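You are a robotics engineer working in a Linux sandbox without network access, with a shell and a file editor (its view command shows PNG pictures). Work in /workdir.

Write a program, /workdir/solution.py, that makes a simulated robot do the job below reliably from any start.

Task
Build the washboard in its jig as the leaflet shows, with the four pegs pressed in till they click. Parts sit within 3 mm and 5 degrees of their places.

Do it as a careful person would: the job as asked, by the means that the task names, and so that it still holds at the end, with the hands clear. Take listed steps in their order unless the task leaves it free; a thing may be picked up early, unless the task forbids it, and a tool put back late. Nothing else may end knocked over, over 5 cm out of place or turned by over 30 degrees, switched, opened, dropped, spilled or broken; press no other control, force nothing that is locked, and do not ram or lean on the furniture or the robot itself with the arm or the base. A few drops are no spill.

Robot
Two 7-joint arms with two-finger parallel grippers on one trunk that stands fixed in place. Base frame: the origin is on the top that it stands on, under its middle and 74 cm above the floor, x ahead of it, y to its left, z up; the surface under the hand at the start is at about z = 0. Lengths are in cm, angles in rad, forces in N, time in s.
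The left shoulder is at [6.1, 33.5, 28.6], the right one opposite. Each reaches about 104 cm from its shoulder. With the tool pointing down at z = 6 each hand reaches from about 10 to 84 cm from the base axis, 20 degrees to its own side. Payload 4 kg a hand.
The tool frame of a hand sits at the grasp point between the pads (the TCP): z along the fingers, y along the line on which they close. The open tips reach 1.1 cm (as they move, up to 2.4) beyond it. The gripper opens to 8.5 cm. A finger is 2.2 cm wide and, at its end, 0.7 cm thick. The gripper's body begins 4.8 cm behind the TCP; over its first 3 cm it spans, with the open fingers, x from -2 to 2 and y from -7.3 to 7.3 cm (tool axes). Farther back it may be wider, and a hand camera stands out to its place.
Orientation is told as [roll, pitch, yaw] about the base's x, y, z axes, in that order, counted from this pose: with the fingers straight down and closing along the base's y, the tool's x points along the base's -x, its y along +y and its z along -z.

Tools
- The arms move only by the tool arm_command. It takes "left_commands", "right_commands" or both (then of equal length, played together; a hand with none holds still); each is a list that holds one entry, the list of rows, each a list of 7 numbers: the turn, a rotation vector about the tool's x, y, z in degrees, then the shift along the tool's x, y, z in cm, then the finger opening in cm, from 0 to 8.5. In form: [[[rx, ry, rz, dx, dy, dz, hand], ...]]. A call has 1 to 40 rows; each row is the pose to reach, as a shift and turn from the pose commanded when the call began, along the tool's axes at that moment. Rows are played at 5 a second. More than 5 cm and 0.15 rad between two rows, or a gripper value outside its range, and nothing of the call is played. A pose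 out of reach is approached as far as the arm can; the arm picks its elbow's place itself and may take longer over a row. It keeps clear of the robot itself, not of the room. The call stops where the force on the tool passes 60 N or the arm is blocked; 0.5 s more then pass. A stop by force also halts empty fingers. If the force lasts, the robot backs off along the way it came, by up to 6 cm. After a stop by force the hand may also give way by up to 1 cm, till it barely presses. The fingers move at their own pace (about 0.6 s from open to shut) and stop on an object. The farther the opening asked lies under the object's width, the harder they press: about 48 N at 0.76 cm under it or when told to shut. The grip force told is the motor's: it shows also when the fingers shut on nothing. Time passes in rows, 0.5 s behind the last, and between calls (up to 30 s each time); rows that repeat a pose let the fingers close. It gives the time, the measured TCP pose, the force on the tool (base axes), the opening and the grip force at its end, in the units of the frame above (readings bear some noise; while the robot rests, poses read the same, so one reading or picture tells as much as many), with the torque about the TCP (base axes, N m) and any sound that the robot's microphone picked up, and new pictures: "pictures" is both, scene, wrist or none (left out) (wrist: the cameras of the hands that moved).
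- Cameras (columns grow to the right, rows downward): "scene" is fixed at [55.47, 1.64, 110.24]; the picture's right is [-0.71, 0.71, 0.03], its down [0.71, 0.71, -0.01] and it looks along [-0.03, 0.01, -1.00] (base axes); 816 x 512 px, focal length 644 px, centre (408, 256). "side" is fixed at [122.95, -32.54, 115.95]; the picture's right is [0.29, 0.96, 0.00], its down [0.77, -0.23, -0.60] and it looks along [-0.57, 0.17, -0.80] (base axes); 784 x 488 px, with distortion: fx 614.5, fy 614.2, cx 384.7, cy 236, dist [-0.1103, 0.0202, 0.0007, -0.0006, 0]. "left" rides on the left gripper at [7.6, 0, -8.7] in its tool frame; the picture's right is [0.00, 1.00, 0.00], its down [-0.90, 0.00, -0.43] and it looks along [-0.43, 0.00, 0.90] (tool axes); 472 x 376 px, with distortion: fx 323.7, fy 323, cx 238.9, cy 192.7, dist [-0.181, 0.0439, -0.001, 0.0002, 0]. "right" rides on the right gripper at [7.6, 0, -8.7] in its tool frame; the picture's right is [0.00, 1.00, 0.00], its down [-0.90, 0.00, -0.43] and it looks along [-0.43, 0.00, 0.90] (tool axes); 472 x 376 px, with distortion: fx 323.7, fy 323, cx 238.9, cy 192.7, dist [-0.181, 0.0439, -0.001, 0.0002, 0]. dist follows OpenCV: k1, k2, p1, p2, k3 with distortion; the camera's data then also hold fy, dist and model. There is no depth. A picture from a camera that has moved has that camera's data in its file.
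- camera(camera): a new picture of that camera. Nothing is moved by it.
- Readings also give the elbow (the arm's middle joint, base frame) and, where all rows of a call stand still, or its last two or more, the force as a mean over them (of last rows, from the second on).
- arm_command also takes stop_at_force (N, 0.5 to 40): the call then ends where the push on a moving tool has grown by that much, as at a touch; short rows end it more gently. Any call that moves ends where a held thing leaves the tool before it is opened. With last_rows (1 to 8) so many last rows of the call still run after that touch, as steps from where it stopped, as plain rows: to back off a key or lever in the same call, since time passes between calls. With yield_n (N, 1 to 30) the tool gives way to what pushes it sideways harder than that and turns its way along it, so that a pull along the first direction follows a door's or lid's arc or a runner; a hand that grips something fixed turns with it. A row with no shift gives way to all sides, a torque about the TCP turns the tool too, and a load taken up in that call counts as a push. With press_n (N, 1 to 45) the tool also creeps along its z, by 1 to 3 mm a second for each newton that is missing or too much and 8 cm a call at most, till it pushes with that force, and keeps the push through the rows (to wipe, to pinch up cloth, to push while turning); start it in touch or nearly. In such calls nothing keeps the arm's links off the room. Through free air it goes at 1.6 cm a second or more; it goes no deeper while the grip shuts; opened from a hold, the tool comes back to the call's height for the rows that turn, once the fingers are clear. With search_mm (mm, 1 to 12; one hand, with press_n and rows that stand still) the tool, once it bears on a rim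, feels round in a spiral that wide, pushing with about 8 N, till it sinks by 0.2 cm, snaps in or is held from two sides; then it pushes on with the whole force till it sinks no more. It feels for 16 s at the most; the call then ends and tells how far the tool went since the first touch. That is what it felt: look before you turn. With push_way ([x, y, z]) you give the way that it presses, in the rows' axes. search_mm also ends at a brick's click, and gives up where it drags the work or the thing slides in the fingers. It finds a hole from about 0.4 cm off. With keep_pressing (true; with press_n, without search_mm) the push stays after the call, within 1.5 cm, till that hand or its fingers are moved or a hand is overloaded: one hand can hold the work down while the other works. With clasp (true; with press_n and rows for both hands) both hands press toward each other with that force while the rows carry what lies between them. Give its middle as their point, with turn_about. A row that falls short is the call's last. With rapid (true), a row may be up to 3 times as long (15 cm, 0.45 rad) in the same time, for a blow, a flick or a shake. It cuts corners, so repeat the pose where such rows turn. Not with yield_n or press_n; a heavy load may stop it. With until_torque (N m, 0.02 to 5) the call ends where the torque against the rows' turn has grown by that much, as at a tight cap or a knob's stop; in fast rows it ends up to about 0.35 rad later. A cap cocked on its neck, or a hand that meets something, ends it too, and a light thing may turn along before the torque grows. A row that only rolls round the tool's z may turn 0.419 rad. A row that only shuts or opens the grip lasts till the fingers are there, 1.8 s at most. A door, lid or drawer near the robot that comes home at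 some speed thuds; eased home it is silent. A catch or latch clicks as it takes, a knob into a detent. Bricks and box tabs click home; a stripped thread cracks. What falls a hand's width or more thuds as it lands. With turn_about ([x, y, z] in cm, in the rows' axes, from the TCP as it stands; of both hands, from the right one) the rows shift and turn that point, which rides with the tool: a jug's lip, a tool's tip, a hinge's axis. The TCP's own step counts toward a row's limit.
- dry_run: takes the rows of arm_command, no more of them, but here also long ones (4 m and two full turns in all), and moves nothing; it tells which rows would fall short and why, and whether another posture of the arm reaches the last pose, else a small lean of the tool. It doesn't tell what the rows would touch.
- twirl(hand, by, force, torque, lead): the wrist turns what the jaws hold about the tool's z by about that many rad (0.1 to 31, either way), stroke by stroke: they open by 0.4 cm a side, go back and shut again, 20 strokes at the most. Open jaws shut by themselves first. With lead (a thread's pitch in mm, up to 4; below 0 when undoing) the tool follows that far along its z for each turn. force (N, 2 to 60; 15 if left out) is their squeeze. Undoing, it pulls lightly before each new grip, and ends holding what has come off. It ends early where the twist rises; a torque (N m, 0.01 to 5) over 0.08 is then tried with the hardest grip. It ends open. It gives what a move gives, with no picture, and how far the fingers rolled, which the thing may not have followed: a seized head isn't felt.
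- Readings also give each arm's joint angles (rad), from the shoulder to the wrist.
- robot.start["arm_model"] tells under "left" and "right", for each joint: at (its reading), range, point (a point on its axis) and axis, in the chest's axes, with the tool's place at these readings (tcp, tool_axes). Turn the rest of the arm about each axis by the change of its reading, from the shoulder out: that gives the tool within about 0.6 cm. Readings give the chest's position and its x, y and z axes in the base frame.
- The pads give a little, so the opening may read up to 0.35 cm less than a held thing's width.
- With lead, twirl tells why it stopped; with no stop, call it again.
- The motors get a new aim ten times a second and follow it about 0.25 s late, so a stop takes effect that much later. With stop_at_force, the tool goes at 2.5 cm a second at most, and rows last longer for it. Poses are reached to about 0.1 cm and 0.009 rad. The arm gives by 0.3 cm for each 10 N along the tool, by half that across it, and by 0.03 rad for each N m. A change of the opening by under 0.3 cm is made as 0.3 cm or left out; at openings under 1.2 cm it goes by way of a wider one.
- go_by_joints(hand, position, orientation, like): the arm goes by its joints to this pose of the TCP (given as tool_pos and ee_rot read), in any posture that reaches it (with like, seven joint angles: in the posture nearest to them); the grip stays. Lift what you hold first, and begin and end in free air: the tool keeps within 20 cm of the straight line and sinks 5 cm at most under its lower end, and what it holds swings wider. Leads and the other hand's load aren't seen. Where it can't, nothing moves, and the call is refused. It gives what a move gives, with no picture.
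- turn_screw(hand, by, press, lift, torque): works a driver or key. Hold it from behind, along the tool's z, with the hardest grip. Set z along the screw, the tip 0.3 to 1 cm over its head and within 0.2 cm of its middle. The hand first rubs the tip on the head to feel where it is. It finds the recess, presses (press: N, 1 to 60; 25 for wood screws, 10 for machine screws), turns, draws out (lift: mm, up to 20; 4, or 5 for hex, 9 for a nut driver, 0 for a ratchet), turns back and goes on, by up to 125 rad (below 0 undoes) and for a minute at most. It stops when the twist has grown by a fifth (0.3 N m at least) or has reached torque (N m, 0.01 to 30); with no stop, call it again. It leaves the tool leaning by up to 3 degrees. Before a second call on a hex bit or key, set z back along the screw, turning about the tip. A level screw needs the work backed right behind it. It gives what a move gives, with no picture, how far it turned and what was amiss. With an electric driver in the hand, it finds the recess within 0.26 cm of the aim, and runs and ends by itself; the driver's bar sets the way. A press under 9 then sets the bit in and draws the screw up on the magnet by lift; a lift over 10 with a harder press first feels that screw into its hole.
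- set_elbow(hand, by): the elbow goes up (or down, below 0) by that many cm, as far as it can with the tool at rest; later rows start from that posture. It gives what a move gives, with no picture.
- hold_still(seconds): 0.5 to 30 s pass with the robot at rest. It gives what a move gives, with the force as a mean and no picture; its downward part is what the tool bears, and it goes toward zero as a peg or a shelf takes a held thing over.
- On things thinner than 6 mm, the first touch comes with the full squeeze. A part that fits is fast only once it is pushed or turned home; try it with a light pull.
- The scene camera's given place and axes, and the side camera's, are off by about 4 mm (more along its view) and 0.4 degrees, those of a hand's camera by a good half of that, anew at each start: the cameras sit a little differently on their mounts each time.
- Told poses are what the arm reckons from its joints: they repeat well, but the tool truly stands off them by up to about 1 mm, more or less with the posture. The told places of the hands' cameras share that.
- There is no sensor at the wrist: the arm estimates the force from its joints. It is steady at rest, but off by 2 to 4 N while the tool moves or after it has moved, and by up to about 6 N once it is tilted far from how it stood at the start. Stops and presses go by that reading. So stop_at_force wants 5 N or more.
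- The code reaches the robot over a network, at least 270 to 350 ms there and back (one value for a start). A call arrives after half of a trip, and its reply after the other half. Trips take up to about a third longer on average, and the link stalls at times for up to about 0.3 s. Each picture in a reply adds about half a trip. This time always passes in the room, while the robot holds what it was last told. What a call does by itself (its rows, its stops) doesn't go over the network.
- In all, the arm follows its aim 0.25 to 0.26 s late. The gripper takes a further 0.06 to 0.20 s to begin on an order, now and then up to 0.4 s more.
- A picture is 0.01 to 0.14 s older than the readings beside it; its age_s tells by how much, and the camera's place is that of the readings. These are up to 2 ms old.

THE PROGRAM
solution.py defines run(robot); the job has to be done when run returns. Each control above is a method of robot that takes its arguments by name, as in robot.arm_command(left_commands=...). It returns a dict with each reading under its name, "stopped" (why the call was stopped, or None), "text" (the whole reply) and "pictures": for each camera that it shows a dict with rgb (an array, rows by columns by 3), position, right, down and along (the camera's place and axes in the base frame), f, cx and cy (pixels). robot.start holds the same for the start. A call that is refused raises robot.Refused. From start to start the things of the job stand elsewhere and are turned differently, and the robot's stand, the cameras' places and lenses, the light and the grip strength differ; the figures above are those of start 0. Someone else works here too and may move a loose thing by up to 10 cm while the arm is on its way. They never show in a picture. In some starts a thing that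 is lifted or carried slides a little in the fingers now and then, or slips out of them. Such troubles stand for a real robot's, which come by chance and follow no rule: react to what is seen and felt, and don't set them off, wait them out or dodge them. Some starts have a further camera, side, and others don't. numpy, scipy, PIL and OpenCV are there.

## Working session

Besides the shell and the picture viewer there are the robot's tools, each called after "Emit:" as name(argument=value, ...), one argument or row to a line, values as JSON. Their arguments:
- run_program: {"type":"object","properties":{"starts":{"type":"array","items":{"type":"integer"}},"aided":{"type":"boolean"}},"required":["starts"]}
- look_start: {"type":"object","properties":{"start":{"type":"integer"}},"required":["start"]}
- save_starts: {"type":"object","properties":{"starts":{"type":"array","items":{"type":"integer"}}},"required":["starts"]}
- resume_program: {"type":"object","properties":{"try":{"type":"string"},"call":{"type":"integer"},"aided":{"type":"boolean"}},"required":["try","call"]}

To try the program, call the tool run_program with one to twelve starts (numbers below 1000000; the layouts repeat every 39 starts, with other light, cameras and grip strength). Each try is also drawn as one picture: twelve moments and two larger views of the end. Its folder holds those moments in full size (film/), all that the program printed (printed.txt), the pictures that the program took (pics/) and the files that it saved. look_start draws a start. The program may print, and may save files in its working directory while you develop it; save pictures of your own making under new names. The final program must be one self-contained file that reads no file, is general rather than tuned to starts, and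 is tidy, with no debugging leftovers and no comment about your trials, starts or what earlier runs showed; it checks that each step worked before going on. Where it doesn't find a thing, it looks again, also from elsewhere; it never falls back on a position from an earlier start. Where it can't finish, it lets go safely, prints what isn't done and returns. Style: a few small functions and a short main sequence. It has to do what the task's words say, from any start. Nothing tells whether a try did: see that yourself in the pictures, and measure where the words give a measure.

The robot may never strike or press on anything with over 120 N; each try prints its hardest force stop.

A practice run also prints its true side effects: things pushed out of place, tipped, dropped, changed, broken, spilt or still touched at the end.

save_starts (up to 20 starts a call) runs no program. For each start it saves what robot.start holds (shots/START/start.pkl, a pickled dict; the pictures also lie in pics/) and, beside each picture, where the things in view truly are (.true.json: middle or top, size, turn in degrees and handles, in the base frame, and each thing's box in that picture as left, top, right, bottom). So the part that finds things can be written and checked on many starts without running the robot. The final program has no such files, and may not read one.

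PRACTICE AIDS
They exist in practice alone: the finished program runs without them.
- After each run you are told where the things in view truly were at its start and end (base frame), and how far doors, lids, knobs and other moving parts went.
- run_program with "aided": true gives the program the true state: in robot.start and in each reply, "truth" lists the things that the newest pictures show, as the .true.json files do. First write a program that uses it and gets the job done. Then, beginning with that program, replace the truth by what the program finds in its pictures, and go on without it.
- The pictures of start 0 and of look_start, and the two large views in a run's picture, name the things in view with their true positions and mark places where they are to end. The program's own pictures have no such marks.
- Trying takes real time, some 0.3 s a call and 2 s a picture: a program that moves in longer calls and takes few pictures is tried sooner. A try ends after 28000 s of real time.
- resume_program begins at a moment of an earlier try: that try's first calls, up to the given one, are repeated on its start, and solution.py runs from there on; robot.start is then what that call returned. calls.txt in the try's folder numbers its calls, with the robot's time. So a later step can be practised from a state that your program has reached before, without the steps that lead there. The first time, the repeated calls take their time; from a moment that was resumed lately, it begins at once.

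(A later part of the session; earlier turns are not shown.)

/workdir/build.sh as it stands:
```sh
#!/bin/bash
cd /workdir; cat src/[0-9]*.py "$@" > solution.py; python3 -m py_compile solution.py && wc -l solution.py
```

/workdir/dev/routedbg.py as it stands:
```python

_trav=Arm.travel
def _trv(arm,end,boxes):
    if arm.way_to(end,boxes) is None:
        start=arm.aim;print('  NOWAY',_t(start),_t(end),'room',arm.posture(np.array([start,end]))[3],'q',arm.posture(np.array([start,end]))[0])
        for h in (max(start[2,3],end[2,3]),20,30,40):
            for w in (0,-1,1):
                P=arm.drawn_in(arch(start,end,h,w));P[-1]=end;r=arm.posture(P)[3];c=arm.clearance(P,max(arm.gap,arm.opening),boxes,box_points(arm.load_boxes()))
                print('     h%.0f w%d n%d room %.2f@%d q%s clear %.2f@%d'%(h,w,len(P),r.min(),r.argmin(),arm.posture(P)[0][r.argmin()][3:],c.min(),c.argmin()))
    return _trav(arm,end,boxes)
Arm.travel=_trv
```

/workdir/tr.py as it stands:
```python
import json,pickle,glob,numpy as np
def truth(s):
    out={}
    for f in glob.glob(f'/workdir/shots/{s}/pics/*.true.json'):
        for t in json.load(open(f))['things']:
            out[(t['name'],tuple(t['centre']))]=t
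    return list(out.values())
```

```bash
cd /workdir && cat smoke.py; ./build.sh; (OMP_NUM_THREADS=1 timeout 560 python3 smoke.py drop=head_board 0 1 2 3 > v/s1.txt 2>&1 &) ; OMP_NUM_THREADS=1 timeout 560 python3 smoke.py drop=rail drop=leg 5 7 11 17 > v/s2.txt 2>&1; sleep 5; tail -30 v/s1.txt v/s2.txt
```

```text
"""kinematic mock: planning and control flow on saved layouts, with perfect sight. usage: smoke.py [log] [drop=KIND] starts.."""
import sys,os,glob,pickle,time,traceback,io,contextlib
os.environ['OMP_NUM_THREADS']='1'
import numpy as np
from multiprocessing import Pool
from tr import truth
LOG='log' in sys.argv
DROP=[a[5:].replace('_',' ') for a in sys.argv if a.startswith('drop=')]
src=''.join(open(f).read() for f in sorted(glob.glob('/workdir/src/[0-9]*.py')))
NAMES={'washboard jig':'jig','washboard leg':'leg','washboard rail':'rail','washboard leaflet':'leaflet','rail board':'rail tray','leg board':'leg tray','panel board':'panel tray'}
def job(s0):
    s=s0%39;rng=np.random.default_rng(s0)
    G={};exec(compile(src,'src','exec'),G);g=type('G',(),{k:staticmethod(v) if callable(v) and not isinstance(v,type) else v for k,v in G.items() if not k.startswith('__')})
    T=[]
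    for t in truth(s):
        k=NAMES.get(t['name'],t['name']);c=list(t['centre'])
        if k not in g.SHAPES or k=='panel tray': continue
        if k in('jig','leaflet','rail tray','leg tray'): c[2]=0
        p=g.level(*c,np.radians(t['yaw']))
        if k=='peg' and t['tilt']>1: p=PEGS(s,t,g)
        if k=='leg' and t['tilt']>3: p=p@g.turn(x=np.radians(t['tilt']))
        T.append(G['Thing'](k,p,k=='peg'))
    K=lambda k:[t for t in T if t.kind==k]
    if not K('leaflet'): T.append(G['Thing']('leaflet',g.level(22,-20,0,2.36)))
    if K('head board') and K('ribbed panel'): T.append(G['Thing']('panel tray',g.lined_up(K('ribbed panel')+K('head board'),np.array([-4.1,4.1]),-7.3)))
    B=[];notes=[];drops=list(DROP);due=[None];dragging=[0]
    def fall(part):
        b=B[0];jig=b.all('jig')[0]
        for _ in range(2000):
            xy=part.pose[:2,3]+rng.normal(0,7,2)
            lie={'rail':g.shift(z=1.19)@g.turn(y=np.pi/2)@g.turn(z=rng.integers(4)*np.pi/2),'leg':g.shift(z=1),'peg':g.shift(z=.95)@g.turn(y=np.pi/2)}.get(part.kind,g.shift(z=.3)@g.turn(x=np.pi/2))
            for z in (0,.8,1):
                p=g.level(*xy,z,rng.uniform(0,6.3))@lie;pts=g.apply(p,g.box_points(part.shape.boxes,.7))
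                rel=g.apply(np.linalg.inv(jig.pose),p[:3,3]);on=z==0 or any(g.beyond(np.r_[xy,z-.05],*t.boxes()[0])<0 for t in b.things if t.kind in('jig',*g.TRAYS))
                if on and np.hypot(*xy)<78 and g.gaps(pts[None],0,b.boxes(part))[0]>-.02: return p
    class R:
        Refused=KeyError
        def __init__(r):
            r.start=pickle.load(open(f'/workdir/shots/{s}/start.pkl','rb'));r.t=0;r.n=0;r.arms={};r.state={k:v for k,v in r.start.items() if k not in('pictures',)}
            r.pose={h:g.frame(r.start[h+'_tool_pos'],g.Rotation.from_euler('xyz',r.start[h+'_ee_rot']).as_matrix())@g.DOWN for h in('left','right')}
            r.cam={h:np.linalg.inv(r.pose[h])@g.View(r.start['pictures'][h]).told for h in r.pose};r.width=3.2
        def reply(r,text='',**more):
            r.n+=1
            for h,p in r.pose.items():
                r.state[h+'_tool_pos']=p[:3,3].copy();r.state[h+'_ee_rot']=g.Rotation.from_matrix((p@g.DOWN)[:3,:3]).as_euler('xyz');r.state[h+'_joint angles']=[0]*7
            r.state.update(time=r.t,stopped=None,text=text);return {**r.state,**more}
        def arm_command(r,**k):
            more={}
            for h,arm in zip(r.pose,B[0].arms):
                if h+'_commands' in k:
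                    rows=np.array(k[h+'_commands'][0]);assert 1<=len(rows)<=40
                    P=[r.pose[h]]+[r.pose[h]@g.twist(np.r_[x[3:6],np.radians(x[:3])]) for x in rows]
                    for a,b in zip(P,P[1:]):
                        d=g.untwist(np.linalg.inv(a)@b);assert np.linalg.norm(d[:3])<5 and np.linalg.norm(d[3:])<.15,d
                    r.pose[h]=P[-1];r.t+=len(rows)/5+.9
                    if arm.load and due[0] is not None:
                        due[0]-=1
                        if due[0]<0:
                            due[0]=None;r.width=0;arm.load.pose=r.pose[h]@arm.hold;p=fall(arm.load);T.append(G['Thing'](arm.load.kind,p,True));notes.append('DROP(%.0f,%.0f,%.1f)'%tuple(p[:3,3]))
                    r.state[h+'_finger_gap']=rows[-1,6] if rows[-1,6]>0 else r.width
                    if not arm.load and rows[-1,6]==0 and r.pose[h][2,3]<21.5 and r.pose[h][2,3]>19 and k.get('stop_at_force')==6: r.pose[h][2,3]=21.46;more=dict(stopped='force')
            if dragging[0] and k.get('stop_at_force'): r.pose[[h for h in r.pose if h+'_commands' in k][0]][2,3]+=1;more=dict(stopped='force')
            return r.reply('',**more,**(dict(heard='snap') if 'press_n' in k else {}))
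        def hold_still(r,seconds): r.t+=seconds;return r.reply()
        def go_by_joints(r,hand,position,orientation,like):
            notes.append('J') if r.n>10 else 0
            r.pose[hand]=g.frame(position,g.Rotation.from_euler('xyz',orientation).as_matrix())@g.DOWN;return r.reply()
        def camera(r,camera):
            c=r.pose[camera]@r.cam[camera];p=dict(r.start['pictures'][camera]);p.update(rgb=p['rgb'][:8,:8],position=c[:3,3],right=c[:3,0],down=c[:3,1],along=c[:3,2]);r.t+=.6;r.n+=1
            return dict(pictures={camera:p})
    r=R()
    def guesses(bench,views,kind,anyhow):
        out=K(kind)
        for t in out: T.remove(t)
        return [(2,t,2) for t in out]
    _rc=G['recheck']
    def recheck(bench,views):
        T.extend(bench.all('peg',False));_rc(bench,views)
    G['recheck']=recheck;G['guesses']=guesses;G['fit']=lambda views,thing,*a,**k:(thing.pose,.9 if views else 0);G['calibrate']=lambda *a:None
    G['peg_at']=lambda views,head,boxes:(min(B[0].all('peg'),key=lambda t:np.linalg.norm(g.head_of(t.pose)-head)).pose,.9)
    _fg=G['Bench'].forget
    def forget(self,t):
        _fg(self,t)
        if r.width: T.append(t)
    G['Bench'].forget=forget
    _bi=G['Bench'].__init__
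    def binit(self,robot): _bi(self,robot);B.append(self)
    G['Bench'].__init__=binit
    _pick=G['pick']
    def pick(bench,c):
        r.width=c.openings[0];sl=np.degrees(np.arccos(np.clip(-c.grasp[2,2],-1,1)));notes.append(c.arm.hand[0]+c.part.kind[:2]+('%.0f'%sl if c.part.fallen else ''))
        if c.part.kind in drops and rng.random()<{'rail':.4,'peg':.4,'leg':.55}.get(c.part.kind,1): drops.remove(c.part.kind);due[0]=rng.integers(0,4)
        return _pick(bench,c)
    G['pick']=pick;G['ATTEMPTS']=2
    _dr=G['drag']
    def drag(b,p):
        P=p.pose;dragging[0]=1;ok=_dr(b,p);dragging[0]=0;notes.append('drag%.0f'%g.distance(P,p.pose) if ok else 'nodrag');return ok
    G['drag']=drag
    _gr=G['grip']
    def grip(b,c):
        r.width=c.openings[0]
        if any(a.load for a in b.arms): notes.append('H%s%.0f'%(c.arm.hand[0],c.pose[2,3]))
        return _gr(b,c)
    G['grip']=grip
    _sd=G['set_down']
    def set_down(*a): notes.append('down');return _sd(*a)
    G['set_down']=set_down
    if LOG:
        os.makedirs('/tmp/smk',exist_ok=True);os.chdir('/tmp/smk');exec(open('/workdir/dev/log.py').read()+open('/workdir/dev/routedbg.py').read(),G)
    out=io.StringIO();t0=time.time()
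    with contextlib.redirect_stdout(out):
        try: G['run'](r)
        except Exception: print(traceback.format_exc()[-900:])
    return '%d: t%.0f n%d cpu%.0f %s | %s'%(s0,r.t,r.n,time.time()-t0,' '.join(notes),out.getvalue().strip().replace('the washboard is built','OK').replace('\n',' ; ')[:900])
def PEGS(s,t,g):
    f='/workdir/pegtruth.pkl'
    if os.path.exists(f):
        for p in pickle.load(open(f,'rb')).get(s,[]):
            if np.linalg.norm(p[:3,3]-t['centre'])<.5: return p
    return g.level(*t['centre'],np.radians(t['yaw']))@g.turn(x=np.radians(t['tilt']))
if __name__=='__main__':
    S=[int(a) for a in sys.argv[1:] if a.isdigit()] or range(39)
    with Pool(2) as P:
        for o in P.imap(job,S): print(o,flush=True)
1795 solution.pytail: option used in invalid context -- 3
```

```bash
cd /workdir; cat v/s1.txt; echo ---; cat v/s2.txt; ps aux | grep smoke | head
```

```text
src:630: UserWarning: Gimbal lock detected. Setting third angle to zero since it is not possible to uniquely determine all angles.
src:630: UserWarning: Gimbal lock detected. Setting third angle to zero since it is not possible to uniquely determine all angles.
0: t1017 n564 cpu31 lle rra rra rra rra rhe DROP(43,-18,0.3) lhe90 Hr20 rri rle rpe75 rpe0 rpe30 rpe0 | the head board slipped out of the hand ; OK
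1: t1063 n587 cpu35 lle rra rra rra rra lhe DROP(54,-3,1.1) lhe90 Hr20 lri rle rpe0 rpe0 rpe75 rpe0 | the head board slipped out of the hand ; OK
2: t1296 n698 cpu76 lle rra rra rra rra lhe DROP(61,30,0.3) lhe75 Hr20 lri rle rpe90 down lpe75 rpe0 lpe105 rpe90 down lpe75 rpe0 | the head board slipped out of the hand ; the left arm has no free way ; OK
3: t464 n267 cpu65 rle rra rra rra rra lhe DROP(42,27,1.1) nodrag | the head board slipped out of the hand ; there is no head board that a hand can take to its place ; not in place: 1 x leg, 1 x head board, 1 x ribbed panel, 4 x peg
---
src:630: UserWarning: Gimbal lock detected. Setting third angle to zero since it is not possible to uniquely determine all angles.
src:630: UserWarning: Gimbal lock detected. Setting third angle to zero since it is not possible to uniquely determine all angles.
5: t1266 n687 cpu58 lle rra rra rra DROP(47,1,1.2) rra75 rra rhe rri rle DROP(38,-14,1.0) rle0 rpe0 rpe135 down lpe75 rpe105 down lpe90 rpe0 | the rail slipped out of the hand ; the leg slipped out of the hand ; OK
7: t1271 n695 cpu50 lle rra rra rra DROP(45,-46,1.2) rra60 down rra0 rra lhe lri rle DROP(77,-5,1.0) rle14 rpe90 rpe90 down rpe75 lpe75 rpe0 | the rail slipped out of the hand ; the leg slipped out of the hand ; OK
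src:630: UserWarning: Gimbal lock detected. Setting third angle to zero since it is not possible to uniquely determine all angles.
11: t1351 n716 cpu61 lle DROP(49,-0,2.0) lle0 rra DROP(57,0,2.0) rra60 rra rra rra lhe lri rle rpe90 down lpe90 rpe75 rpe60 down lpe45 rpe0 | the leg slipped out of the hand ; the rail slipped out of the hand ; OK
17: t1142 n629 cpu53 lle rra DROP(35,-27,1.2) lra45 rra rra rra lhe lri rle rpe75 rpe105 down rpe75 rpe90 down rpe75 rpe0 | the rail slipped out of the hand ; OK
agent     9619  0.0  0.0   4320  2692 ?        S    14:17   0:00 grep smoke
```

```bash
cd /workdir && sed -n 630p solution.py; OMP_NUM_THREADS=1 timeout 560 python3 smoke.py log drop=head_board drop=rail 2 2>&1 | tail -5; grep -n -E "PICK|DRAG|SETDOWN|WAYUP|free way|ROUTE|slipped|CRASH" /tmp/smk/log.txt | cut -c1-220 | head -40; cat dev/routedbg.py; cat t_headplan.py
```

```text
            self.reply = self.robot.arm_command(**{f"{self.hand}_commands": [rows]}, **options)
2: t1508 n803 cpu35 lle rra DROP(56,-53,1.2) rra45 down rra0 rra rra rra lhe DROP(57,-5,1.1) lhe75 Hr20 lri rle rpe90 down lpe75 rpe0 lpe105 rpe90 down lpe75 rpe0 | the rail slipped out of the hand ; the head board slipped out of the hand ; the left arm has no free way ; OK
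52:    PICK leg left slant 0 w4.4 [58.50 -1.30 1.80 | 0.0 0.0 93.0] [58.50 -1.30 3.46 | lean 0.0 0.0 yaw 93.0]
89:    PICK rail right slant 0 w3.6 [59.10 -36.20 9.40 | 0.0 0.0 90.0] [59.10 -36.20 14.53 | lean 0.0 0.0 yaw 90.0]
97:the rail slipped out of the hand
162:    WAYUP axis [-0.8 -0.6  0. ]
163:    PICK rail right slant 45 w3.6 [56.21 -53.29 1.19 | 82.8 -41.6 -41.6] [52.93 -55.72 2.77 | lean 26.8 -36.1 yaw 36.6]
175:    SETDOWN rail [58.39 4.73 9.20 | 0.0 0.0 93.0]
188:    WAYUP axis [ 0. -0.  1.]
189:    PICK rail right slant 0 w3.6 [58.39 4.73 9.10 | -0.0 -0.0 93.0] [58.39 4.73 14.23 | lean 0.0 0.0 yaw 93.0]
223:    PICK rail right slant 0 w3.6 [52.70 -36.20 9.40 | 0.0 0.0 90.0] [52.70 -36.20 14.53 | lean 0.0 0.0 yaw 90.0]
256:    PICK rail right slant 0 w3.6 [46.30 -36.20 9.40 | 0.0 0.0 90.0] [46.30 -36.20 14.53 | lean 0.0 0.0 yaw 90.0]
295:    PICK rail right slant 0 w3.6 [39.90 -36.20 9.40 | 0.0 0.0 90.0] [39.90 -36.20 14.53 | lean 0.0 0.0 yaw 90.0]
338:    PICK head board left slant 0 w1.8 [52.60 29.40 7.30 | 0.0 0.0 87.0] [52.60 29.40 12.73 | lean 0.0 0.0 yaw 87.0]
350:the head board slipped out of the hand
404:    PICK head board left slant 75 w7.1 [56.55 -4.52 1.10 | 71.3 66.1 66.1] [52.91 -4.24 2.39 | lean 1.1 15.0 yaw 175.7]
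470:    PICK ribbed panel left slant 0 w1.8 [44.40 29.90 7.30 | 0.0 0.0 87.0] [44.40 29.90 12.73 | lean 0.0 0.0 yaw 87.0]
513:    PICK leg right slant 0 w4.4 [66.20 -5.30 1.80 | -0.0 -0.0 -92.0] [66.20 -5.30 3.46 | lean 0.0 0.0 yaw -92.0]
603:    PICK peg right slant 90 w3.5 [60.00 -31.60 1.70 | 45.5 -97.5 -97.5] [59.97 -31.95 3.29 | lean 0.0 0.0 yaw -95.0]
612:    SETDOWN peg [61.70 -1.10 1.75 | 3.3 -125.8 -125.8]
623:    PICK peg left slant 75 w3.1 [61.70 -1.10 1.65 | 3.3 -125.8 -125.8] [61.63 0.22 3.54 | lean -15.0 -0.8 yaw -87.0]
671:    PICK peg right slant 0 w3.1 [52.70 -29.40 2.20 | 0.0 0.0 90.0] [52.70 -29.40 4.70 | lean 0.0 0.0 yaw 120.0]
708:    PICK peg left slant 105 w3.1 [37.30 -23.50 1.00 | 88.2 -21.2 -21.2] [37.31 -23.48 2.78 | lean -13.4 6.8 yaw 63.0]
725:the left arm has no free way
774:    PICK peg right slant 90 w3.1 [37.30 -23.50 1.00 | 88.2 -21.2 -21.2] [37.57 -24.14 2.98 | lean 6.8 13.4 yaw 63.0]
786:    SETDOWN peg [61.70 -1.10 1.75 | -12.4 -118.4 -117.6]
800:    PICK peg left slant 75 w3.1 [61.70 -1.10 1.65 | -12.4 -118.4 -117.6] [61.63 0.22 3.54 | lean -15.0 -0.8 yaw 93.0]
847:    PICK peg right slant 0 w3.1 [39.90 -29.40 2.20 | 0.0 0.0 90.0] [39.90 -29.40 4.70 | lean 0.0 0.0 yaw 120.0]

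_trav=Arm.travel
def _trv(arm,end,boxes):
    if arm.way_to(end,boxes) is None:
        start=arm.aim;print('  NOWAY',_t(start),_t(end),'room',arm.posture(np.array([start,end]))[3],'q',arm.posture(np.array([start,end]))[0])
        for h in (max(start[2,3],end[2,3]),20,30,40):
            for w in (0,-1,1):
                P=arm.drawn_in(arch(start,end,h,w));P[-1]=end;r=arm.posture(P)[3];c=arm.clearance(P,max(arm.gap,arm.opening),boxes,box_points(arm.load_boxes()))
                print('     h%.0f w%d n%d room %.2f@%d q%s clear %.2f@%d'%(h,w,len(P),r.min(),r.argmin(),arm.posture(P)[0][r.argmin()][3:],c.min(),c.argmin()))
    return _trav(arm,end,boxes)
Arm.travel=_trv
"""which lying head boards can be brought to the seat?"""
from offline import *
from multiprocessing import Pool
def setup(s):
    b=Bench(Fake(s));P=true_poses(s)
    for k,p,t in P:
        if k in('jig','leaflet','rail tray','leg tray','ribbed panel'): b.things.append(Thing(k,p))
    K=lambda k:[Thing(k,p) for j,p,t in P if j==k]
    if not b.all('leaflet'): b.things.append(Thing('leaflet',level(22,-20,0,2.36)))
    b.things.append(Thing('panel tray',lined_up(K('ribbed panel')+K('head board'),np.array([-4.1,4.1]),-7.3)))
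    jig=b.all('jig')[0];B=[Thing('leg',jig.pose@shift(z=2))]+[Thing('rail',jig.pose@shift(x,z=9.5)) for x in MORTISES]
    for t in B: t.built=True
    b.things+=B+[max(K('leg'),key=lambda t:distance(t.pose,jig.pose))]
    for a in b.arms: a.aim=b.lookout(a,0)
    return b,in_grooves('head board',b.all('rail')[:2]),K('head board')[0]

class Done(Exception): pass
def job(n):
    import offline
    s=n%39;rng=np.random.default_rng(n);b,seat,home=setup(s);part=Thing('head board',home.pose,True);b.things.append(part)
    while 1:
        k=rng.uniform(0,.7);xy=(1-k)*home.pose[:2,3]+k*seat.where()[:2,3]+rng.normal(0,6,2);ok=False
        for z in (0,.8):
            p=level(*xy,z+.3,rng.uniform(0,6.3))@turn(x=np.pi/2);pts=apply(p,box_points(part.shape.boxes,.7))
            if (z==0 or any(beyond(np.r_[xy,z-.05],*t.boxes()[0])<0 for t in b.things if t.kind in TRAYS)) and gaps(pts[None],0,b.boxes(part))[0]>.15: ok=True;break
        if ok and np.hypot(*xy)<78: break
    part.pose=p;out=[];t0=time.time()
    def pick(bench,c): out.append('%s%.0f'%(c.arm.hand[0],np.degrees(np.arccos(-c.grasp[2,2]))));raise Done
    offline.pick=pick;offline.Arm.play=lambda *a,**k:False;offline.Arm.go=lambda *a,**k:None;b.travel=lambda *a:None;offline.Arm.feel=lambda *a,**k:False
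    try:
        for tries in range(6):
            hand_over(b,part,seat);P=part.pose
            if not drag(b,part): break
            out.append('d%.0f'%distance(P,part.pose))
        out.append('FAIL(%.0f,%.0f)'%tuple(part.pose[:2,3]))
    except Done: pass
    return '%d(%.0f,%.0f,%.1f) %s'%(n,*p[:3,3],' '.join(out))
if __name__=='__main__':
    with Pool(2) as P: print('; '.join(P.imap(job,[int(a) for a in sys.argv[1:]] or range(39))))
```

```bash
cd /workdir && ./build.sh dev/log.py
```

```text
1934 solution.py
```

Emit:
run_program(
  starts=[40,51,56,59,70,41,42,43,45,48,49,52],
)

```text
start 40: the program ran to its end; ended at 1272 s after 696 calls; force stops 0; side effects: none; picture: runs/028_start40/film.png
truly, at the start (base frame, cm): washboard jig middle [46.0, -3.0, 1.0], turned 90.0 degrees; washboard leg middle [63.1, -2.3, 1.8], turned 85.0 degrees; washboard leg middle [56.6, -1.7, 1.8], turned 85.0 degrees; washboard rail middle [59.1, -36.2, 9.4], turned 90.0 degrees; washboard rail middle [52.7, -36.2, 9.4], turned 90.0 degrees; washboard rail middle [46.3, -36.2, 9.4], turned 90.0 degrees; washboard rail middle [39.9, -36.2, 9.4], turned 90.0 degrees; head board middle [52.2, 29.0, 7.3], turned 90.0 degrees; ribbed panel middle [44.0, 29.0, 7.3], turned 90.0 degrees; peg middle [59.1, -29.4, 2.2], turned 90.0 degrees; peg middle [52.7, -29.4, 2.2], turned 90.0 degrees; peg middle [36.4, -24.3, 1.0], turned 45.0 degrees; peg middle [39.9, -29.4, 2.2], turned 90.0 degrees; rail board middle [49.5, -33.0, 1.5], turned 90.0 degrees; leg board middle [59.8, -2.0, 0.4], turned 85.0 degrees; washboard leaflet middle [20.2, 1.7, 13.3], turned 97.0 degrees
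truly, at the end (base frame, cm): washboard jig middle [46.0, -3.0, 1.0], turned 90.0 degrees; washboard leg middle [46.0, -2.9, 2.0], turned 90.0 degrees; washboard leg middle [46.0, -2.9, 17.0], turned 90.0 degrees; washboard rail middle [46.0, -10.9, 9.5], turned -90.0 degrees; washboard rail middle [46.1, -18.0, 9.5], turned 90.0 degrees; washboard rail middle [46.1, -5.9, 9.5], turned -90.0 degrees; washboard rail middle [46.0, 7.7, 9.5], turned -90.0 degrees; head board middle [46.1, -14.4, 9.5], turned 91.0 degrees; ribbed panel middle [46.1, 0.9, 9.5], turned 90.0 degrees; peg middle [46.0, 7.6, 18.0], turned -84.0 degrees; peg middle [46.0, -10.9, 18.0], turned 176.0 degrees; peg middle [46.1, -5.9, 18.0], turned 94.0 degrees; peg middle [46.1, -18.0, 18.0], turned 154.0 degrees; rail board middle [49.6, -32.9, 1.5], turned 90.0 degrees; panel board middle [48.0, 29.0, 1.6], turned 90.0 degrees
the head board slipped out of the hand
the washboard is built

start 51: the program ran to its end; ended at 1067 s after 588 calls; force stops 0; side effects: none; picture: runs/028_start51/film.png
truly, at the start (base frame, cm): washboard jig middle [46.0, -3.0, 1.0], turned 90.0 degrees; washboard leg middle [65.5, -0.6, 1.8], turned 90.0 degrees; washboard leg middle [58.9, -0.6, 1.8], turned 90.0 degrees; washboard rail middle [59.1, -36.2, 9.4], turned 90.0 degrees; washboard rail middle [52.7, -36.2, 9.4], turned 90.0 degrees; washboard rail middle [46.3, -36.2, 9.4], turned 90.0 degrees; washboard rail middle [39.9, -36.2, 9.4], turned 90.0 degrees; head board middle [52.3, 29.6, 7.3], turned 95.0 degrees; ribbed panel middle [44.1, 28.9, 7.3], turned 95.0 degrees; peg middle [59.1, -29.4, 2.2], turned 90.0 degrees; peg middle [52.7, -29.4, 2.2], turned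 90.0 degrees; peg middle [46.3, -29.4, 2.2], turned 90.0 degrees; peg middle [39.9, -29.4, 2.2], turned 90.0 degrees; washboard leaflet middle [20.3, -3.7, 13.3], turned 102.0 degrees; leg board middle [62.2, -0.6, 0.4], turned 90.0 degrees; rail board middle [49.5, -33.0, 1.5], turned 90.0 degrees
truly, at the end (base frame, cm): washboard jig middle [46.0, -3.0, 1.0], turned 90.0 degrees; washboard leg middle [46.0, -3.1, 17.0], turned 90.0 degrees; washboard leg middle [46.0, -3.1, 2.0], turned 90.0 degrees; washboard rail middle [46.0, -11.1, 9.5], turned 90.0 degrees; washboard rail middle [45.9, -18.3, 9.5], turned 90.0 degrees; washboard rail middle [46.0, -6.1, 9.5], turned -90.0 degrees; washboard rail middle [46.0, 7.4, 9.5], turned -90.0 degrees; head board middle [45.9, -14.6, 9.5], turned 90.0 degrees; ribbed panel middle [46.1, 0.6, 9.5], turned -90.0 degrees; peg middle [46.0, 7.4, 18.0], turned -59.0 degrees; peg middle [46.0, -6.1, 18.0], turned -47.0 degrees; peg middle [45.9, -18.3, 18.0], turned 66.0 degrees; peg middle [46.0, -11.1, 18.0], turned 65.0 degrees; rail board middle [49.5, -33.0, 1.5], turned 90.0 degrees; panel board middle [48.1, 29.2, 1.6], turned 95.0 degrees
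the washboard is built

start 56: the program ran to its end; ended at 1524 s after 808 calls; force stops 0; side effects: none; picture: runs/028_start56/film.png
truly, at the start (base frame, cm): washboard jig middle [46.0, -3.0, 1.0], turned 90.0 degrees; washboard leg middle [65.3, -4.2, 1.8], turned 87.0 degrees; washboard leg middle [58.7, -3.8, 1.8], turned 87.0 degrees; washboard rail middle [59.1, -36.2, 9.4], turned 90.0 degrees; washboard rail middle [52.7, -36.2, 9.4], turned 90.0 degrees; washboard rail middle [46.3, -36.2, 9.4], turned 90.0 degrees; washboard rail middle [39.9, -36.2, 9.4], turned 90.0 degrees; head board middle [52.2, 29.0, 7.3], turned 90.0 degrees; ribbed panel middle [44.0, 29.0, 7.3], turned 90.0 degrees; peg middle [61.0, -31.8, 1.8], turned 105.0 degrees; peg middle [54.1, -25.4, 1.2], turned 101.0 degrees; peg middle [44.7, -41.1, 1.0], turned 76.0 degrees; peg middle [39.9, -29.4, 2.2], turned 90.0 degrees; rail board middle [49.5, -33.0, 1.5], turned 90.0 degrees; washboard leaflet middle [22.0, 3.4, 13.3], turned 89.0 degrees; leg board middle [62.0, -4.0, 0.4], turned 87.0 degrees
truly, at the end (base frame, cm): washboard jig middle [46.0, -3.0, 1.0], turned 90.0 degrees; washboard leg middle [45.9, -2.9, 17.0], turned 90.0 degrees; washboard leg middle [45.9, -2.9, 2.0], turned 90.0 degrees; washboard rail middle [45.9, -18.1, 9.5], turned -90.0 degrees; washboard rail middle [45.9, -10.9, 9.5], turned -90.0 degrees; washboard rail middle [45.9, -5.9, 9.5], turned -90.0 degrees; washboard rail middle [45.9, 7.7, 9.5], turned -90.0 degrees; head board middle [45.9, -14.4, 9.5], turned 90.0 degrees; ribbed panel middle [46.0, 0.9, 9.5], turned 90.0 degrees; peg middle [45.9, 7.7, 18.0], turned -96.0 degrees; peg middle [45.9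, -5.9, 18.0], turned 109.0 degrees; peg middle [45.9, -10.9, 18.0], turned 112.0 degrees; peg middle [45.9, -18.1, 18.0], turned 179.0 degrees; rail board middle [49.5, -33.0, 1.5], turned 90.0 degrees; panel board middle [48.0, 29.0, 1.6], turned 90.0 degrees
the rail slipped out of the hand
the peg is not where it was
the washboard is built

start 59: the program ran to its end; ended at 1631 s after 859 calls; force stops 0; side effects: none; picture: runs/028_start59/film.png
truly, at the start (base frame, cm): washboard jig middle [44.2, -4.0, 1.0], turned 97.0 degrees; washboard leg middle [67.4, 1.3, 1.6], turned -91.0 degrees; washboard leg middle [57.3, -4.6, 1.8], turned 95.0 degrees; washboard rail middle [59.0, -35.0, 9.4], turned 93.0 degrees; washboard rail middle [52.6, -35.3, 9.4], turned 93.0 degrees; washboard rail middle [46.2, -35.6, 9.4], turned 93.0 degrees; washboard rail middle [39.8, -35.9, 9.4], turned 93.0 degrees; head board middle [52.2, 29.0, 7.3], turned 90.0 degrees; ribbed panel middle [44.0, 29.0, 7.3], turned 90.0 degrees; peg middle [57.1, -30.1, 1.8], turned -154.0 degrees; peg middle [62.4, -29.0, 1.0], turned 78.0 degrees; peg middle [44.2, -41.4, 1.0], turned 76.0 degrees; peg middle [39.5, -29.1, 2.2], turned 93.0 degrees; washboard leaflet middle [21.8, -1.9, 13.3], turned 95.0 degrees; leg board middle [60.6, -4.3, 0.4], turned 95.0 degrees; rail board middle [49.2, -32.2, 1.5], turned 93.0 degrees
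truly, at the end (base frame, cm): washboard jig middle [44.2, -4.0, 1.0], turned 97.0 degrees; washboard leg middle [44.3, -4.1, 17.0], turned 97.0 degrees; washboard leg middle [44.3, -4.1, 2.0], turned 97.0 degrees; washboard rail middle [46.1, -19.2, 9.5], turned 97.0 degrees; washboard rail middle [45.2, -12.0, 9.5], turned 97.0 degrees; washboard rail middle [44.7, -7.0, 9.5], turned -83.0 degrees; washboard rail middle [43.0, 6.3, 9.5], turned 98.0 degrees; head board middle [45.7, -15.7, 9.5], turned 97.0 degrees; ribbed panel middle [43.9, -0.4, 9.5], turned 97.0 degrees; peg middle [57.2, -30.6, 1.8], turned -69.0 degrees; peg middle [44.7, -7.0, 18.0], turned 113.0 degrees; peg middle [46.1, -19.2, 18.0], turned -80.0 degrees; peg middle [45.2, -12.0, 18.0], turned 143.0 degrees; rail board middle [49.2, -32.3, 1.5], turned 93.0 degrees; panel board middle [48.0, 29.0, 1.6], turned 90.0 degrees
the peg is not where it was
the peg is not where it was
there is no peg that a hand can take to its place
the peg is not where it was
there is no peg that a hand can take to its place
there is no peg that a hand can take to its place
not in place: 1 x peg

start 70: the program ran to its end; ended at 1184 s after 626 calls; force stops 0; side effects: none; picture: runs/028_start70/film.png
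truly, at the start (base frame, cm): washboard jig middle [40.0, -3.5, 1.0], turned -42.0 degrees; washboard leg middle [55.2, 7.7, 1.8], turned 130.0 degrees; washboard leg middle [50.2, 3.4, 1.8], turned 130.0 degrees; washboard rail middle [74.5, -19.2, 9.4], turned 135.0 degrees; washboard rail middle [69.9, -23.7, 9.4], turned 135.0 degrees; washboard rail middle [65.4, -28.2, 9.4], turned 135.0 degrees; washboard rail middle [60.9, -32.7, 9.4], turned 135.0 degrees; head board middle [23.5, 22.1, 7.3], turned 135.0 degrees; ribbed panel middle [17.7, 16.3, 7.3], turned 135.0 degrees; peg middle [69.6, -14.4, 2.2], turned 135.0 degrees; peg middle [65.1, -18.9, 2.2], turned 135.0 degrees; peg middle [68.4, -34.3, 1.0], turned -161.0 degrees; peg middle [56.1, -27.9, 2.2], turned 135.0 degrees; leg board middle [52.7, 5.5, 0.4], turned 130.0 degrees; pen pot middle [44.5, -72.8, 4.9], turned 155.0 degrees; rail board middle [65.4, -23.7, 1.5], turned 135.0 degrees
truly, at the end (base frame, cm): washboard jig middle [40.0, -3.5, 1.0], turned -42.0 degrees; washboard leg middle [40.0, -3.7, 17.0], turned -42.0 degrees; washboard leg middle [40.1, -3.7, 2.0], turned -42.0 degrees; washboard rail middle [47.9, -10.7, 9.5], turned -42.0 degrees; washboard rail middle [37.8, -1.6, 9.5], turned 138.0 degrees; washboard rail middle [28.7, 6.4, 9.5], turned 138.0 degrees; washboard rail middle [34.1, 1.6, 9.5], turned 138.0 degrees; head board middle [31.4, 4.0, 9.5], turned -42.0 degrees; ribbed panel middle [42.9, -6.2, 9.5], turned 138.0 degrees; peg middle [47.9, -10.7, 18.0], turned -23.0 degrees; peg middle [28.7, 6.4, 18.0], turned 176.0 degrees; peg middle [37.8, -1.6, 18.0], turned -16.0 degrees; peg middle [34.1, 1.6, 18.0], turned 89.0 degrees; washboard leaflet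 middle [27.7, -22.8, 13.3], turned 143.0 degrees
the rail did not come up with the hand
the washboard is built

start 41: the program ran to its end; ended at 1459 s after 794 calls; force stops 0; side effects: none; picture: runs/028_start41/film.png
truly, at the start (base frame, cm): washboard jig middle [46.0, -3.0, 1.0], turned 90.0 degrees; washboard leg middle [66.2, -5.3, 1.8], turned -92.0 degrees; washboard leg middle [58.5, -1.3, 1.8], turned 93.0 degrees; washboard rail middle [59.1, -36.2, 9.4], turned 90.0 degrees; washboard rail middle [52.7, -36.2, 9.4], turned 90.0 degrees; washboard rail middle [46.3, -36.2, 9.4], turned 90.0 degrees; washboard rail middle [39.9, -36.2, 9.4], turned 90.0 degrees; head board middle [52.6, 29.4, 7.3], turned 87.0 degrees; ribbed panel middle [44.4, 29.9, 7.3], turned 87.0 degrees; peg middle [60.0, -31.6, 1.7], turned -130.0 degrees; peg middle [52.7, -29.4, 2.2], turned 90.0 degrees; peg middle [37.3, -23.5, 1.0], turned -27.0 degrees; peg middle [39.9, -29.4, 2.2], turned 90.0 degrees; leg board middle [61.7, -1.1, 0.4], turned 93.0 degrees; rail board middle [49.5, -33.0, 1.5], turned 90.0 degrees; washboard leaflet middle [20.6, 1.0, 13.3], turned 97.0 degrees
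truly, at the end (base frame, cm): washboard jig middle [46.0, -3.0, 1.0], turned 90.0 degrees; washboard leg middle [46.0, -3.0, 17.0], turned 90.0 degrees; washboard leg middle [46.0, -3.0, 2.0], turned 90.0 degrees; washboard rail middle [46.0, -11.0, 9.5], turned -90.0 degrees; washboard rail middle [46.0, -18.1, 9.5], turned -90.0 degrees; washboard rail middle [46.0, -5.9, 9.5], turned -90.0 degrees; washboard rail middle [45.9, 7.5, 9.5], turned -89.0 degrees; head board middle [46.0, -14.5, 9.5], turned 90.0 degrees; ribbed panel middle [46.0, 0.8, 9.5], turned 90.0 degrees; peg middle [45.9, 7.5, 18.0], turned -62.0 degrees; peg middle [46.0, -11.0, 18.0], turned -13.0 degrees; peg middle [46.0, -5.9, 18.0], turned -134.0 degrees; peg middle [46.0, -18.1, 18.0], turned 171.0 degrees; rail board middle [49.4, -33.0, 1.5], turned 90.0 degrees; panel board middle [48.3, 29.7, 1.6], turned 87.0 degrees
the peg has moved
there is no peg that a hand can take to its place
the fingers met something beside the peg
the washboard is built

start 42: the program ran to its end; ended at 2420 s after 1170 calls; force stops 0; side effects: none; picture: runs/028_start42/film.png
truly, at the start (base frame, cm): washboard jig middle [41.0, 2.0, 1.0], turned 90.0 degrees; washboard leg middle [60.3, 5.4, 1.8], turned -83.0 degrees; washboard leg middle [52.8, 0.8, 1.8], turned 94.0 degrees; washboard rail middle [54.1, -31.2, 9.4], turned 90.0 degrees; washboard rail middle [47.7, -31.2, 9.4], turned 90.0 degrees; washboard rail middle [41.3, -31.2, 9.4], turned 90.0 degrees; washboard rail middle [34.9, -31.2, 9.4], turned 90.0 degrees; head board middle [47.0, 34.4, 7.3], turned 88.0 degrees; ribbed panel middle [38.8, 34.6, 7.3], turned 88.0 degrees; peg middle [52.4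, -27.4, 1.8], turned -173.0 degrees; peg middle [48.5, -36.0, 1.0], turned 117.0 degrees; peg middle [31.8, -19.9, 1.0], turned -2.0 degrees; peg middle [34.9, -24.4, 2.2], turned 90.0 degrees; leg board middle [56.1, 1.0, 0.4], turned 94.0 degrees; rail board middle [44.5, -28.0, 1.5], turned 90.0 degrees; panel board middle [42.8, 34.5, 1.6], turned 88.0 degrees
truly, at the end (base frame, cm): washboard jig middle [41.0, 2.0, 1.0], turned 90.0 degrees; washboard leg middle [41.1, 1.9, 2.0], turned 90.0 degrees; washboard leg middle [41.1, 1.9, 17.0], turned 90.0 degrees; washboard rail middle [41.1, -13.3, 9.5], turned 90.0 degrees; washboard rail middle [41.1, -6.1, 9.5], turned 90.0 degrees; washboard rail middle [41.1, -1.2, 9.5], turned -90.0 degrees; washboard rail middle [41.1, 12.4, 9.5], turned -90.0 degrees; head board middle [41.1, -9.7, 9.5], turned 90.0 degrees; ribbed panel middle [41.1, 5.5, 9.5], turned 90.0 degrees; peg middle [52.5, -27.9, 1.8], turned -85.0 degrees; peg middle [41.1, -13.3, 18.0], turned 50.0 degrees; peg middle [41.1, -1.2, 18.0], turned 59.0 degrees; peg middle [41.1, -6.1, 18.0], turned -119.0 degrees; panel board middle [42.9, 34.5, 1.6], turned 88.0 degrees; rail board middle [44.6, -28.1, 1.5], turned 90.0 degrees
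the rail slipped out of the hand
the left arm has no free way
the peg slipped out of the hand
there is no peg that a hand can take to its place
there is no peg that a hand can take to its place
there is no peg that a hand can take to its place
there is no peg that a hand can take to its place
there is no peg that a hand can take to its place
there is no peg that a hand can take to its place
not in place: 1 x peg

start 43: the program ran to its end; ended at 2138 s after 1077 calls; force stops 0; side effects: none; picture: runs/028_start43/film.png
truly, at the start (base frame, cm): washboard jig middle [46.0, -3.0, 1.0], turned 90.0 degrees; washboard leg middle [66.3, -3.0, 1.8], turned 89.0 degrees; washboard leg middle [59.7, -2.9, 1.8], turned 89.0 degrees; washboard rail middle [59.1, -36.2, 9.4], turned 90.0 degrees; washboard rail middle [52.7, -36.2, 9.4], turned 90.0 degrees; washboard rail middle [46.3, -36.2, 9.4], turned 90.0 degrees; washboard rail middle [39.9, -36.2, 9.4], turned 90.0 degrees; head board middle [52.2, 29.0, 7.3], turned 90.0 degrees; ribbed panel middle [44.0, 29.0, 7.3], turned 90.0 degrees; peg middle [59.1, -29.4, 2.2], turned 90.0 degrees; peg middle [53.4, -40.1, 1.0], turned -117.0 degrees; peg middle [35.7, -33.8, 1.0], turned -179.0 degrees; peg middle [39.9, -29.4, 2.2], turned 90.0 degrees; rail board middle [49.5, -33.0, 1.5], turned 90.0 degrees; washboard leaflet middle [21.4, 3.5, 13.3], turned 92.0 degrees; leg board middle [63.0, -3.0, 0.4], turned 89.0 degrees
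truly, at the end (base frame, cm): washboard jig middle [46.0, -3.0, 1.0], turned 90.0 degrees; washboard leg middle [46.1, -3.1, 17.0], turned 90.0 degrees; washboard leg middle [46.1, -3.1, 2.0], turned 90.0 degrees; washboard rail middle [46.1, -11.0, 9.5], turned -89.0 degrees; washboard rail middle [46.1, -18.2, 9.5], turned -90.0 degrees; washboard rail middle [46.1, -6.1, 9.5], turned 90.0 degrees; washboard rail middle [46.1, 7.5, 9.5], turned -90.0 degrees; head board middle [46.1, -14.7, 9.5], turned 90.0 degrees; ribbed panel middle [46.2, 0.6, 9.5], turned -90.0 degrees; peg middle [46.1, -11.0, 18.0], turned 23.0 degrees; peg middle [46.1, -6.1, 18.0], turned 124.0 degrees; peg middle [35.7, -33.8, 1.0], turned -179.0 degrees; peg middle [46.1, -18.2, 18.0], turned 115.0 degrees; rail board middle [49.5, -33.0, 1.5], turned 90.0 degrees; panel board middle [48.0, 29.0, 1.6], turned 90.0 degrees
the peg slipped out of the hand
the peg has moved
there is no peg that a hand can take to its place
there is no peg that a hand can take to its place
there is no peg that a hand can take to its place
the left arm was stopped on its way: out of reach
there is no peg that a hand can take to its place
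the left arm was stopped on its way: out of reach
not in place: 1 x peg

start 45: the program ran to its end; ended at 1046 s after 571 calls; force stops 0; side effects: none; picture: runs/028_start45/film.png
truly, at the start (base frame, cm): washboard jig middle [45.2, -1.9, 1.0], turned 96.0 degrees; washboard leg middle [66.1, -2.9, 1.8], turned 94.0 degrees; washboard leg middle [59.5, -3.4, 1.8], turned 94.0 degrees; washboard rail middle [59.1, -36.2, 9.4], turned 90.0 degrees; washboard rail middle [52.7, -36.2, 9.4], turned 90.0 degrees; washboard rail middle [46.3, -36.2, 9.4], turned 90.0 degrees; washboard rail middle [39.9, -36.2, 9.4], turned 90.0 degrees; head board middle [51.9, 28.7, 7.3], turned 84.0 degrees; ribbed panel middle [43.7, 29.6, 7.3], turned 84.0 degrees; peg middle [59.1, -29.4, 2.2], turned 90.0 degrees; peg middle [52.7, -29.4, 2.2], turned 90.0 degrees; peg middle [46.3, -29.4, 2.2], turned 90.0 degrees; peg middle [39.9, -29.4, 2.2], turned 90.0 degrees; rail board middle [49.5, -33.0, 1.5], turned 90.0 degrees; washboard leaflet middle [21.6, 3.9, 13.3], turned 79.0 degrees; leg board middle [62.8, -3.1, 0.4], turned 94.0 degrees
truly, at the end (base frame, cm): washboard jig middle [45.2, -1.9, 1.0], turned 96.0 degrees; washboard leg middle [45.1, -2.0, 17.0], turned 96.0 degrees; washboard leg middle [45.1, -2.0, 2.0], turned 96.0 degrees; washboard rail middle [46.0, -9.9, 9.5], turned 96.0 degrees; washboard rail middle [46.7, -17.1, 9.5], turned -84.0 degrees; washboard rail middle [45.4, -4.9, 9.5], turned -84.0 degrees; washboard rail middle [44.0, 8.5, 9.5], turned -84.0 degrees; head board middle [46.3, -13.5, 9.5], turned 96.0 degrees; ribbed panel middle [44.7, 1.8, 9.5], turned 96.0 degrees; peg middle [44.0, 8.5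, 18.0], turned 161.0 degrees; peg middle [46.0, -9.9, 18.0], turned -172.0 degrees; peg middle [46.7, -17.1, 18.0], turned 71.0 degrees; peg middle [45.4, -4.9, 18.0], turned 156.0 degrees; rail board middle [49.5, -33.0, 1.5], turned 90.0 degrees; panel board middle [47.6, 29.2, 1.6], turned 84.0 degrees
the washboard is built

start 48: the program ran to its end; ended at 1162 s after 616 calls; force stops 0; side effects: none; picture: runs/028_start48/film.png
truly, at the start (base frame, cm): washboard jig middle [41.7, -5.0, 1.0], turned 135.0 degrees; washboard leg middle [53.2, 8.6, 1.8], turned 133.0 degrees; washboard leg middle [48.4, 4.1, 1.8], turned 133.0 degrees; washboard rail middle [74.5, -19.2, 9.4], turned 135.0 degrees; washboard rail middle [69.9, -23.7, 9.4], turned 135.0 degrees; washboard rail middle [65.4, -28.2, 9.4], turned 135.0 degrees; washboard rail middle [60.9, -32.7, 9.4], turned 135.0 degrees; head board middle [23.5, 22.1, 7.3], turned 135.0 degrees; ribbed panel middle [17.7, 16.3, 7.3], turned 135.0 degrees; peg middle [69.6, -14.4, 2.2], turned 135.0 degrees; peg middle [68.1, -10.0, 1.0], turned 17.0 degrees; peg middle [64.7, -36.6, 1.0], turned -154.0 degrees; peg middle [56.1, -27.9, 2.2], turned 135.0 degrees; washboard leaflet middle [29.3, -23.9, 13.3], turned 133.0 degrees; leg board middle [50.8, 6.4, 0.4], turned 133.0 degrees; pen pot middle [44.5, -72.8, 4.9], turned 155.0 degrees
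truly, at the end (base frame, cm): washboard jig middle [41.7, -5.0, 1.0], turned 135.0 degrees; washboard leg middle [41.8, -5.0, 17.0], turned 135.0 degrees; washboard leg middle [41.8, -5.0, 2.0], turned 135.0 degrees; washboard rail middle [34.5, 2.4, 9.5], turned 135.0 degrees; washboard rail middle [44.0, -7.1, 9.5], turned -45.0 degrees; washboard rail middle [52.6, -15.7, 9.5], turned 135.0 degrees; washboard rail middle [47.5, -10.6, 9.5], turned 135.0 degrees; head board middle [50.1, -13.1, 9.5], turned 135.0 degrees; ribbed panel middle [39.3, -2.3, 9.5], turned 135.0 degrees; peg middle [44.0, -7.1, 18.0], turned -43.0 degrees; peg middle [47.5, -10.6, 18.0], turned 76.0 degrees; peg middle [52.6, -15.7, 18.0], turned -60.0 degrees; peg middle [34.5, 2.4, 18.0], turned -55.0 degrees; washboard leaflet middle [29.3, -23.9, 13.3], turned 133.0 degrees
the washboard is built

start 49: the program ran to its end; ended at 1120 s after 596 calls; force stops 0; side effects: none; picture: runs/028_start49/film.png
truly, at the start (base frame, cm): washboard jig middle [41.0, 2.0, 1.0], turned 90.0 degrees; washboard leg middle [59.5, 2.4, 1.8], turned 92.0 degrees; washboard leg middle [52.9, 2.2, 1.8], turned 92.0 degrees; washboard rail middle [54.1, -31.2, 9.4], turned 90.0 degrees; washboard rail middle [47.7, -31.2, 9.4], turned 90.0 degrees; washboard rail middle [41.3, -31.2, 9.4], turned 90.0 degrees; washboard rail middle [34.9, -31.2, 9.4], turned 90.0 degrees; head board middle [47.2, 34.0, 7.3], turned 90.0 degrees; ribbed panel middle [39.0, 34.0, 7.3], turned 90.0 degrees; peg middle [54.1, -24.4, 2.2], turned 90.0 degrees; peg middle [58.0, -40.8, 1.0], turned 116.0 degrees; peg middle [45.4, -36.1, 1.0], turned -122.0 degrees; peg middle [34.9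, -24.4, 2.2], turned 90.0 degrees; rail board middle [44.5, -28.0, 1.5], turned 90.0 degrees; leg board middle [56.2, 2.3, 0.4], turned 92.0 degrees; washboard leaflet middle [15.9, -0.7, 13.3], turned 90.0 degrees
truly, at the end (base frame, cm): washboard jig middle [41.0, 2.0, 1.0], turned 90.0 degrees; washboard leg middle [41.0, 1.9, 17.0], turned 90.0 degrees; washboard leg middle [41.0, 1.9, 2.0], turned 90.0 degrees; washboard rail middle [41.0, -13.3, 9.5], turned 90.0 degrees; washboard rail middle [41.0, -6.1, 9.5], turned 89.0 degrees; washboard rail middle [41.1, -1.1, 9.5], turned -90.0 degrees; washboard rail middle [41.1, 12.4, 9.5], turned -90.0 degrees; head board middle [40.9, -9.7, 9.5], turned 90.0 degrees; ribbed panel middle [41.1, 5.7, 9.5], turned 90.0 degrees; peg middle [41.0, -6.1, 18.0], turned -79.0 degrees; peg middle [41.1, 12.5, 18.0], turned -72.0 degrees; peg middle [41.1, -1.1, 18.0], turned 135.0 degrees; peg middle [41.0, -13.3, 18.0], turned -103.0 degrees; panel board middle [43.0, 34.0, 1.6], turned 90.0 degrees; rail board middle [44.5, -28.0, 1.5], turned 90.0 degrees
the washboard is built

start 52: the program ran to its end; ended at 1735 s after 908 calls; force stops 0; side effects: none; picture: runs/028_start52/film.png
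truly, at the start (base frame, cm): washboard jig middle [46.0, -3.0, 1.0], turned 90.0 degrees; washboard leg middle [67.1, -1.8, 1.8], turned 90.0 degrees; washboard leg middle [59.3, 1.2, 1.8], turned -79.0 degrees; washboard rail middle [59.1, -36.2, 9.4], turned 90.0 degrees; washboard rail middle [52.7, -36.2, 9.4], turned 90.0 degrees; washboard rail middle [46.3, -36.2, 9.4], turned 90.0 degrees; washboard rail middle [39.9, -36.2, 9.4], turned 90.0 degrees; head board middle [52.2, 29.0, 7.3], turned 90.0 degrees; ribbed panel middle [44.0, 29.0, 7.3], turned 90.0 degrees; peg middle [58.8, -27.2, 1.8], turned 18.0 degrees; peg middle [53.5, -24.1, 1.2], turned 106.0 degrees; peg middle [45.9, -25.0, 1.0], turned -27.0 degrees; peg middle [39.9, -29.4, 2.2], turned 90.0 degrees; rail board middle [49.5, -33.0, 1.5], turned 90.0 degrees; washboard leaflet middle [19.4, -3.4, 13.3], turned 85.0 degrees; leg board middle [61.8, -3.5, 0.4], turned 93.0 degrees
truly, at the end (base frame, cm): washboard jig middle [46.0, -3.0, 1.0], turned 90.0 degrees; washboard leg middle [46.0, -3.1, 17.0], turned 90.0 degrees; washboard leg middle [46.0, -3.1, 2.0], turned 90.0 degrees; washboard rail middle [46.0, -11.1, 9.5], turned 90.0 degrees; washboard rail middle [46.0, -18.3, 9.5], turned 90.0 degrees; washboard rail middle [46.0, -6.1, 9.5], turned -91.0 degrees; washboard rail middle [46.1, 7.4, 9.5], turned -90.0 degrees; head board middle [45.9, -14.7, 9.5], turned -90.0 degrees; ribbed panel middle [46.1, 0.6, 9.5], turned 89.0 degrees; peg middle [58.9, -27.3, 1.7], turned -65.0 degrees; peg middle [46.0, -18.3, 18.0], turned -113.0 degrees; peg middle [46.0, -6.1, 18.0], turned 106.0 degrees; peg middle [46.0, -11.1, 18.0], turned 147.0 degrees; rail board middle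 [49.5, -33.0, 1.5], turned 90.0 degrees; panel board middle [48.0, 29.0, 1.6], turned 90.0 degrees
the peg has moved
there is no peg that a hand can take to its place
there is no peg that a hand can take to its place
there is no peg that a hand can take to its place
there is no peg that a hand can take to its place
there is no peg that a hand can take to its place
not in place: 1 x peg
```

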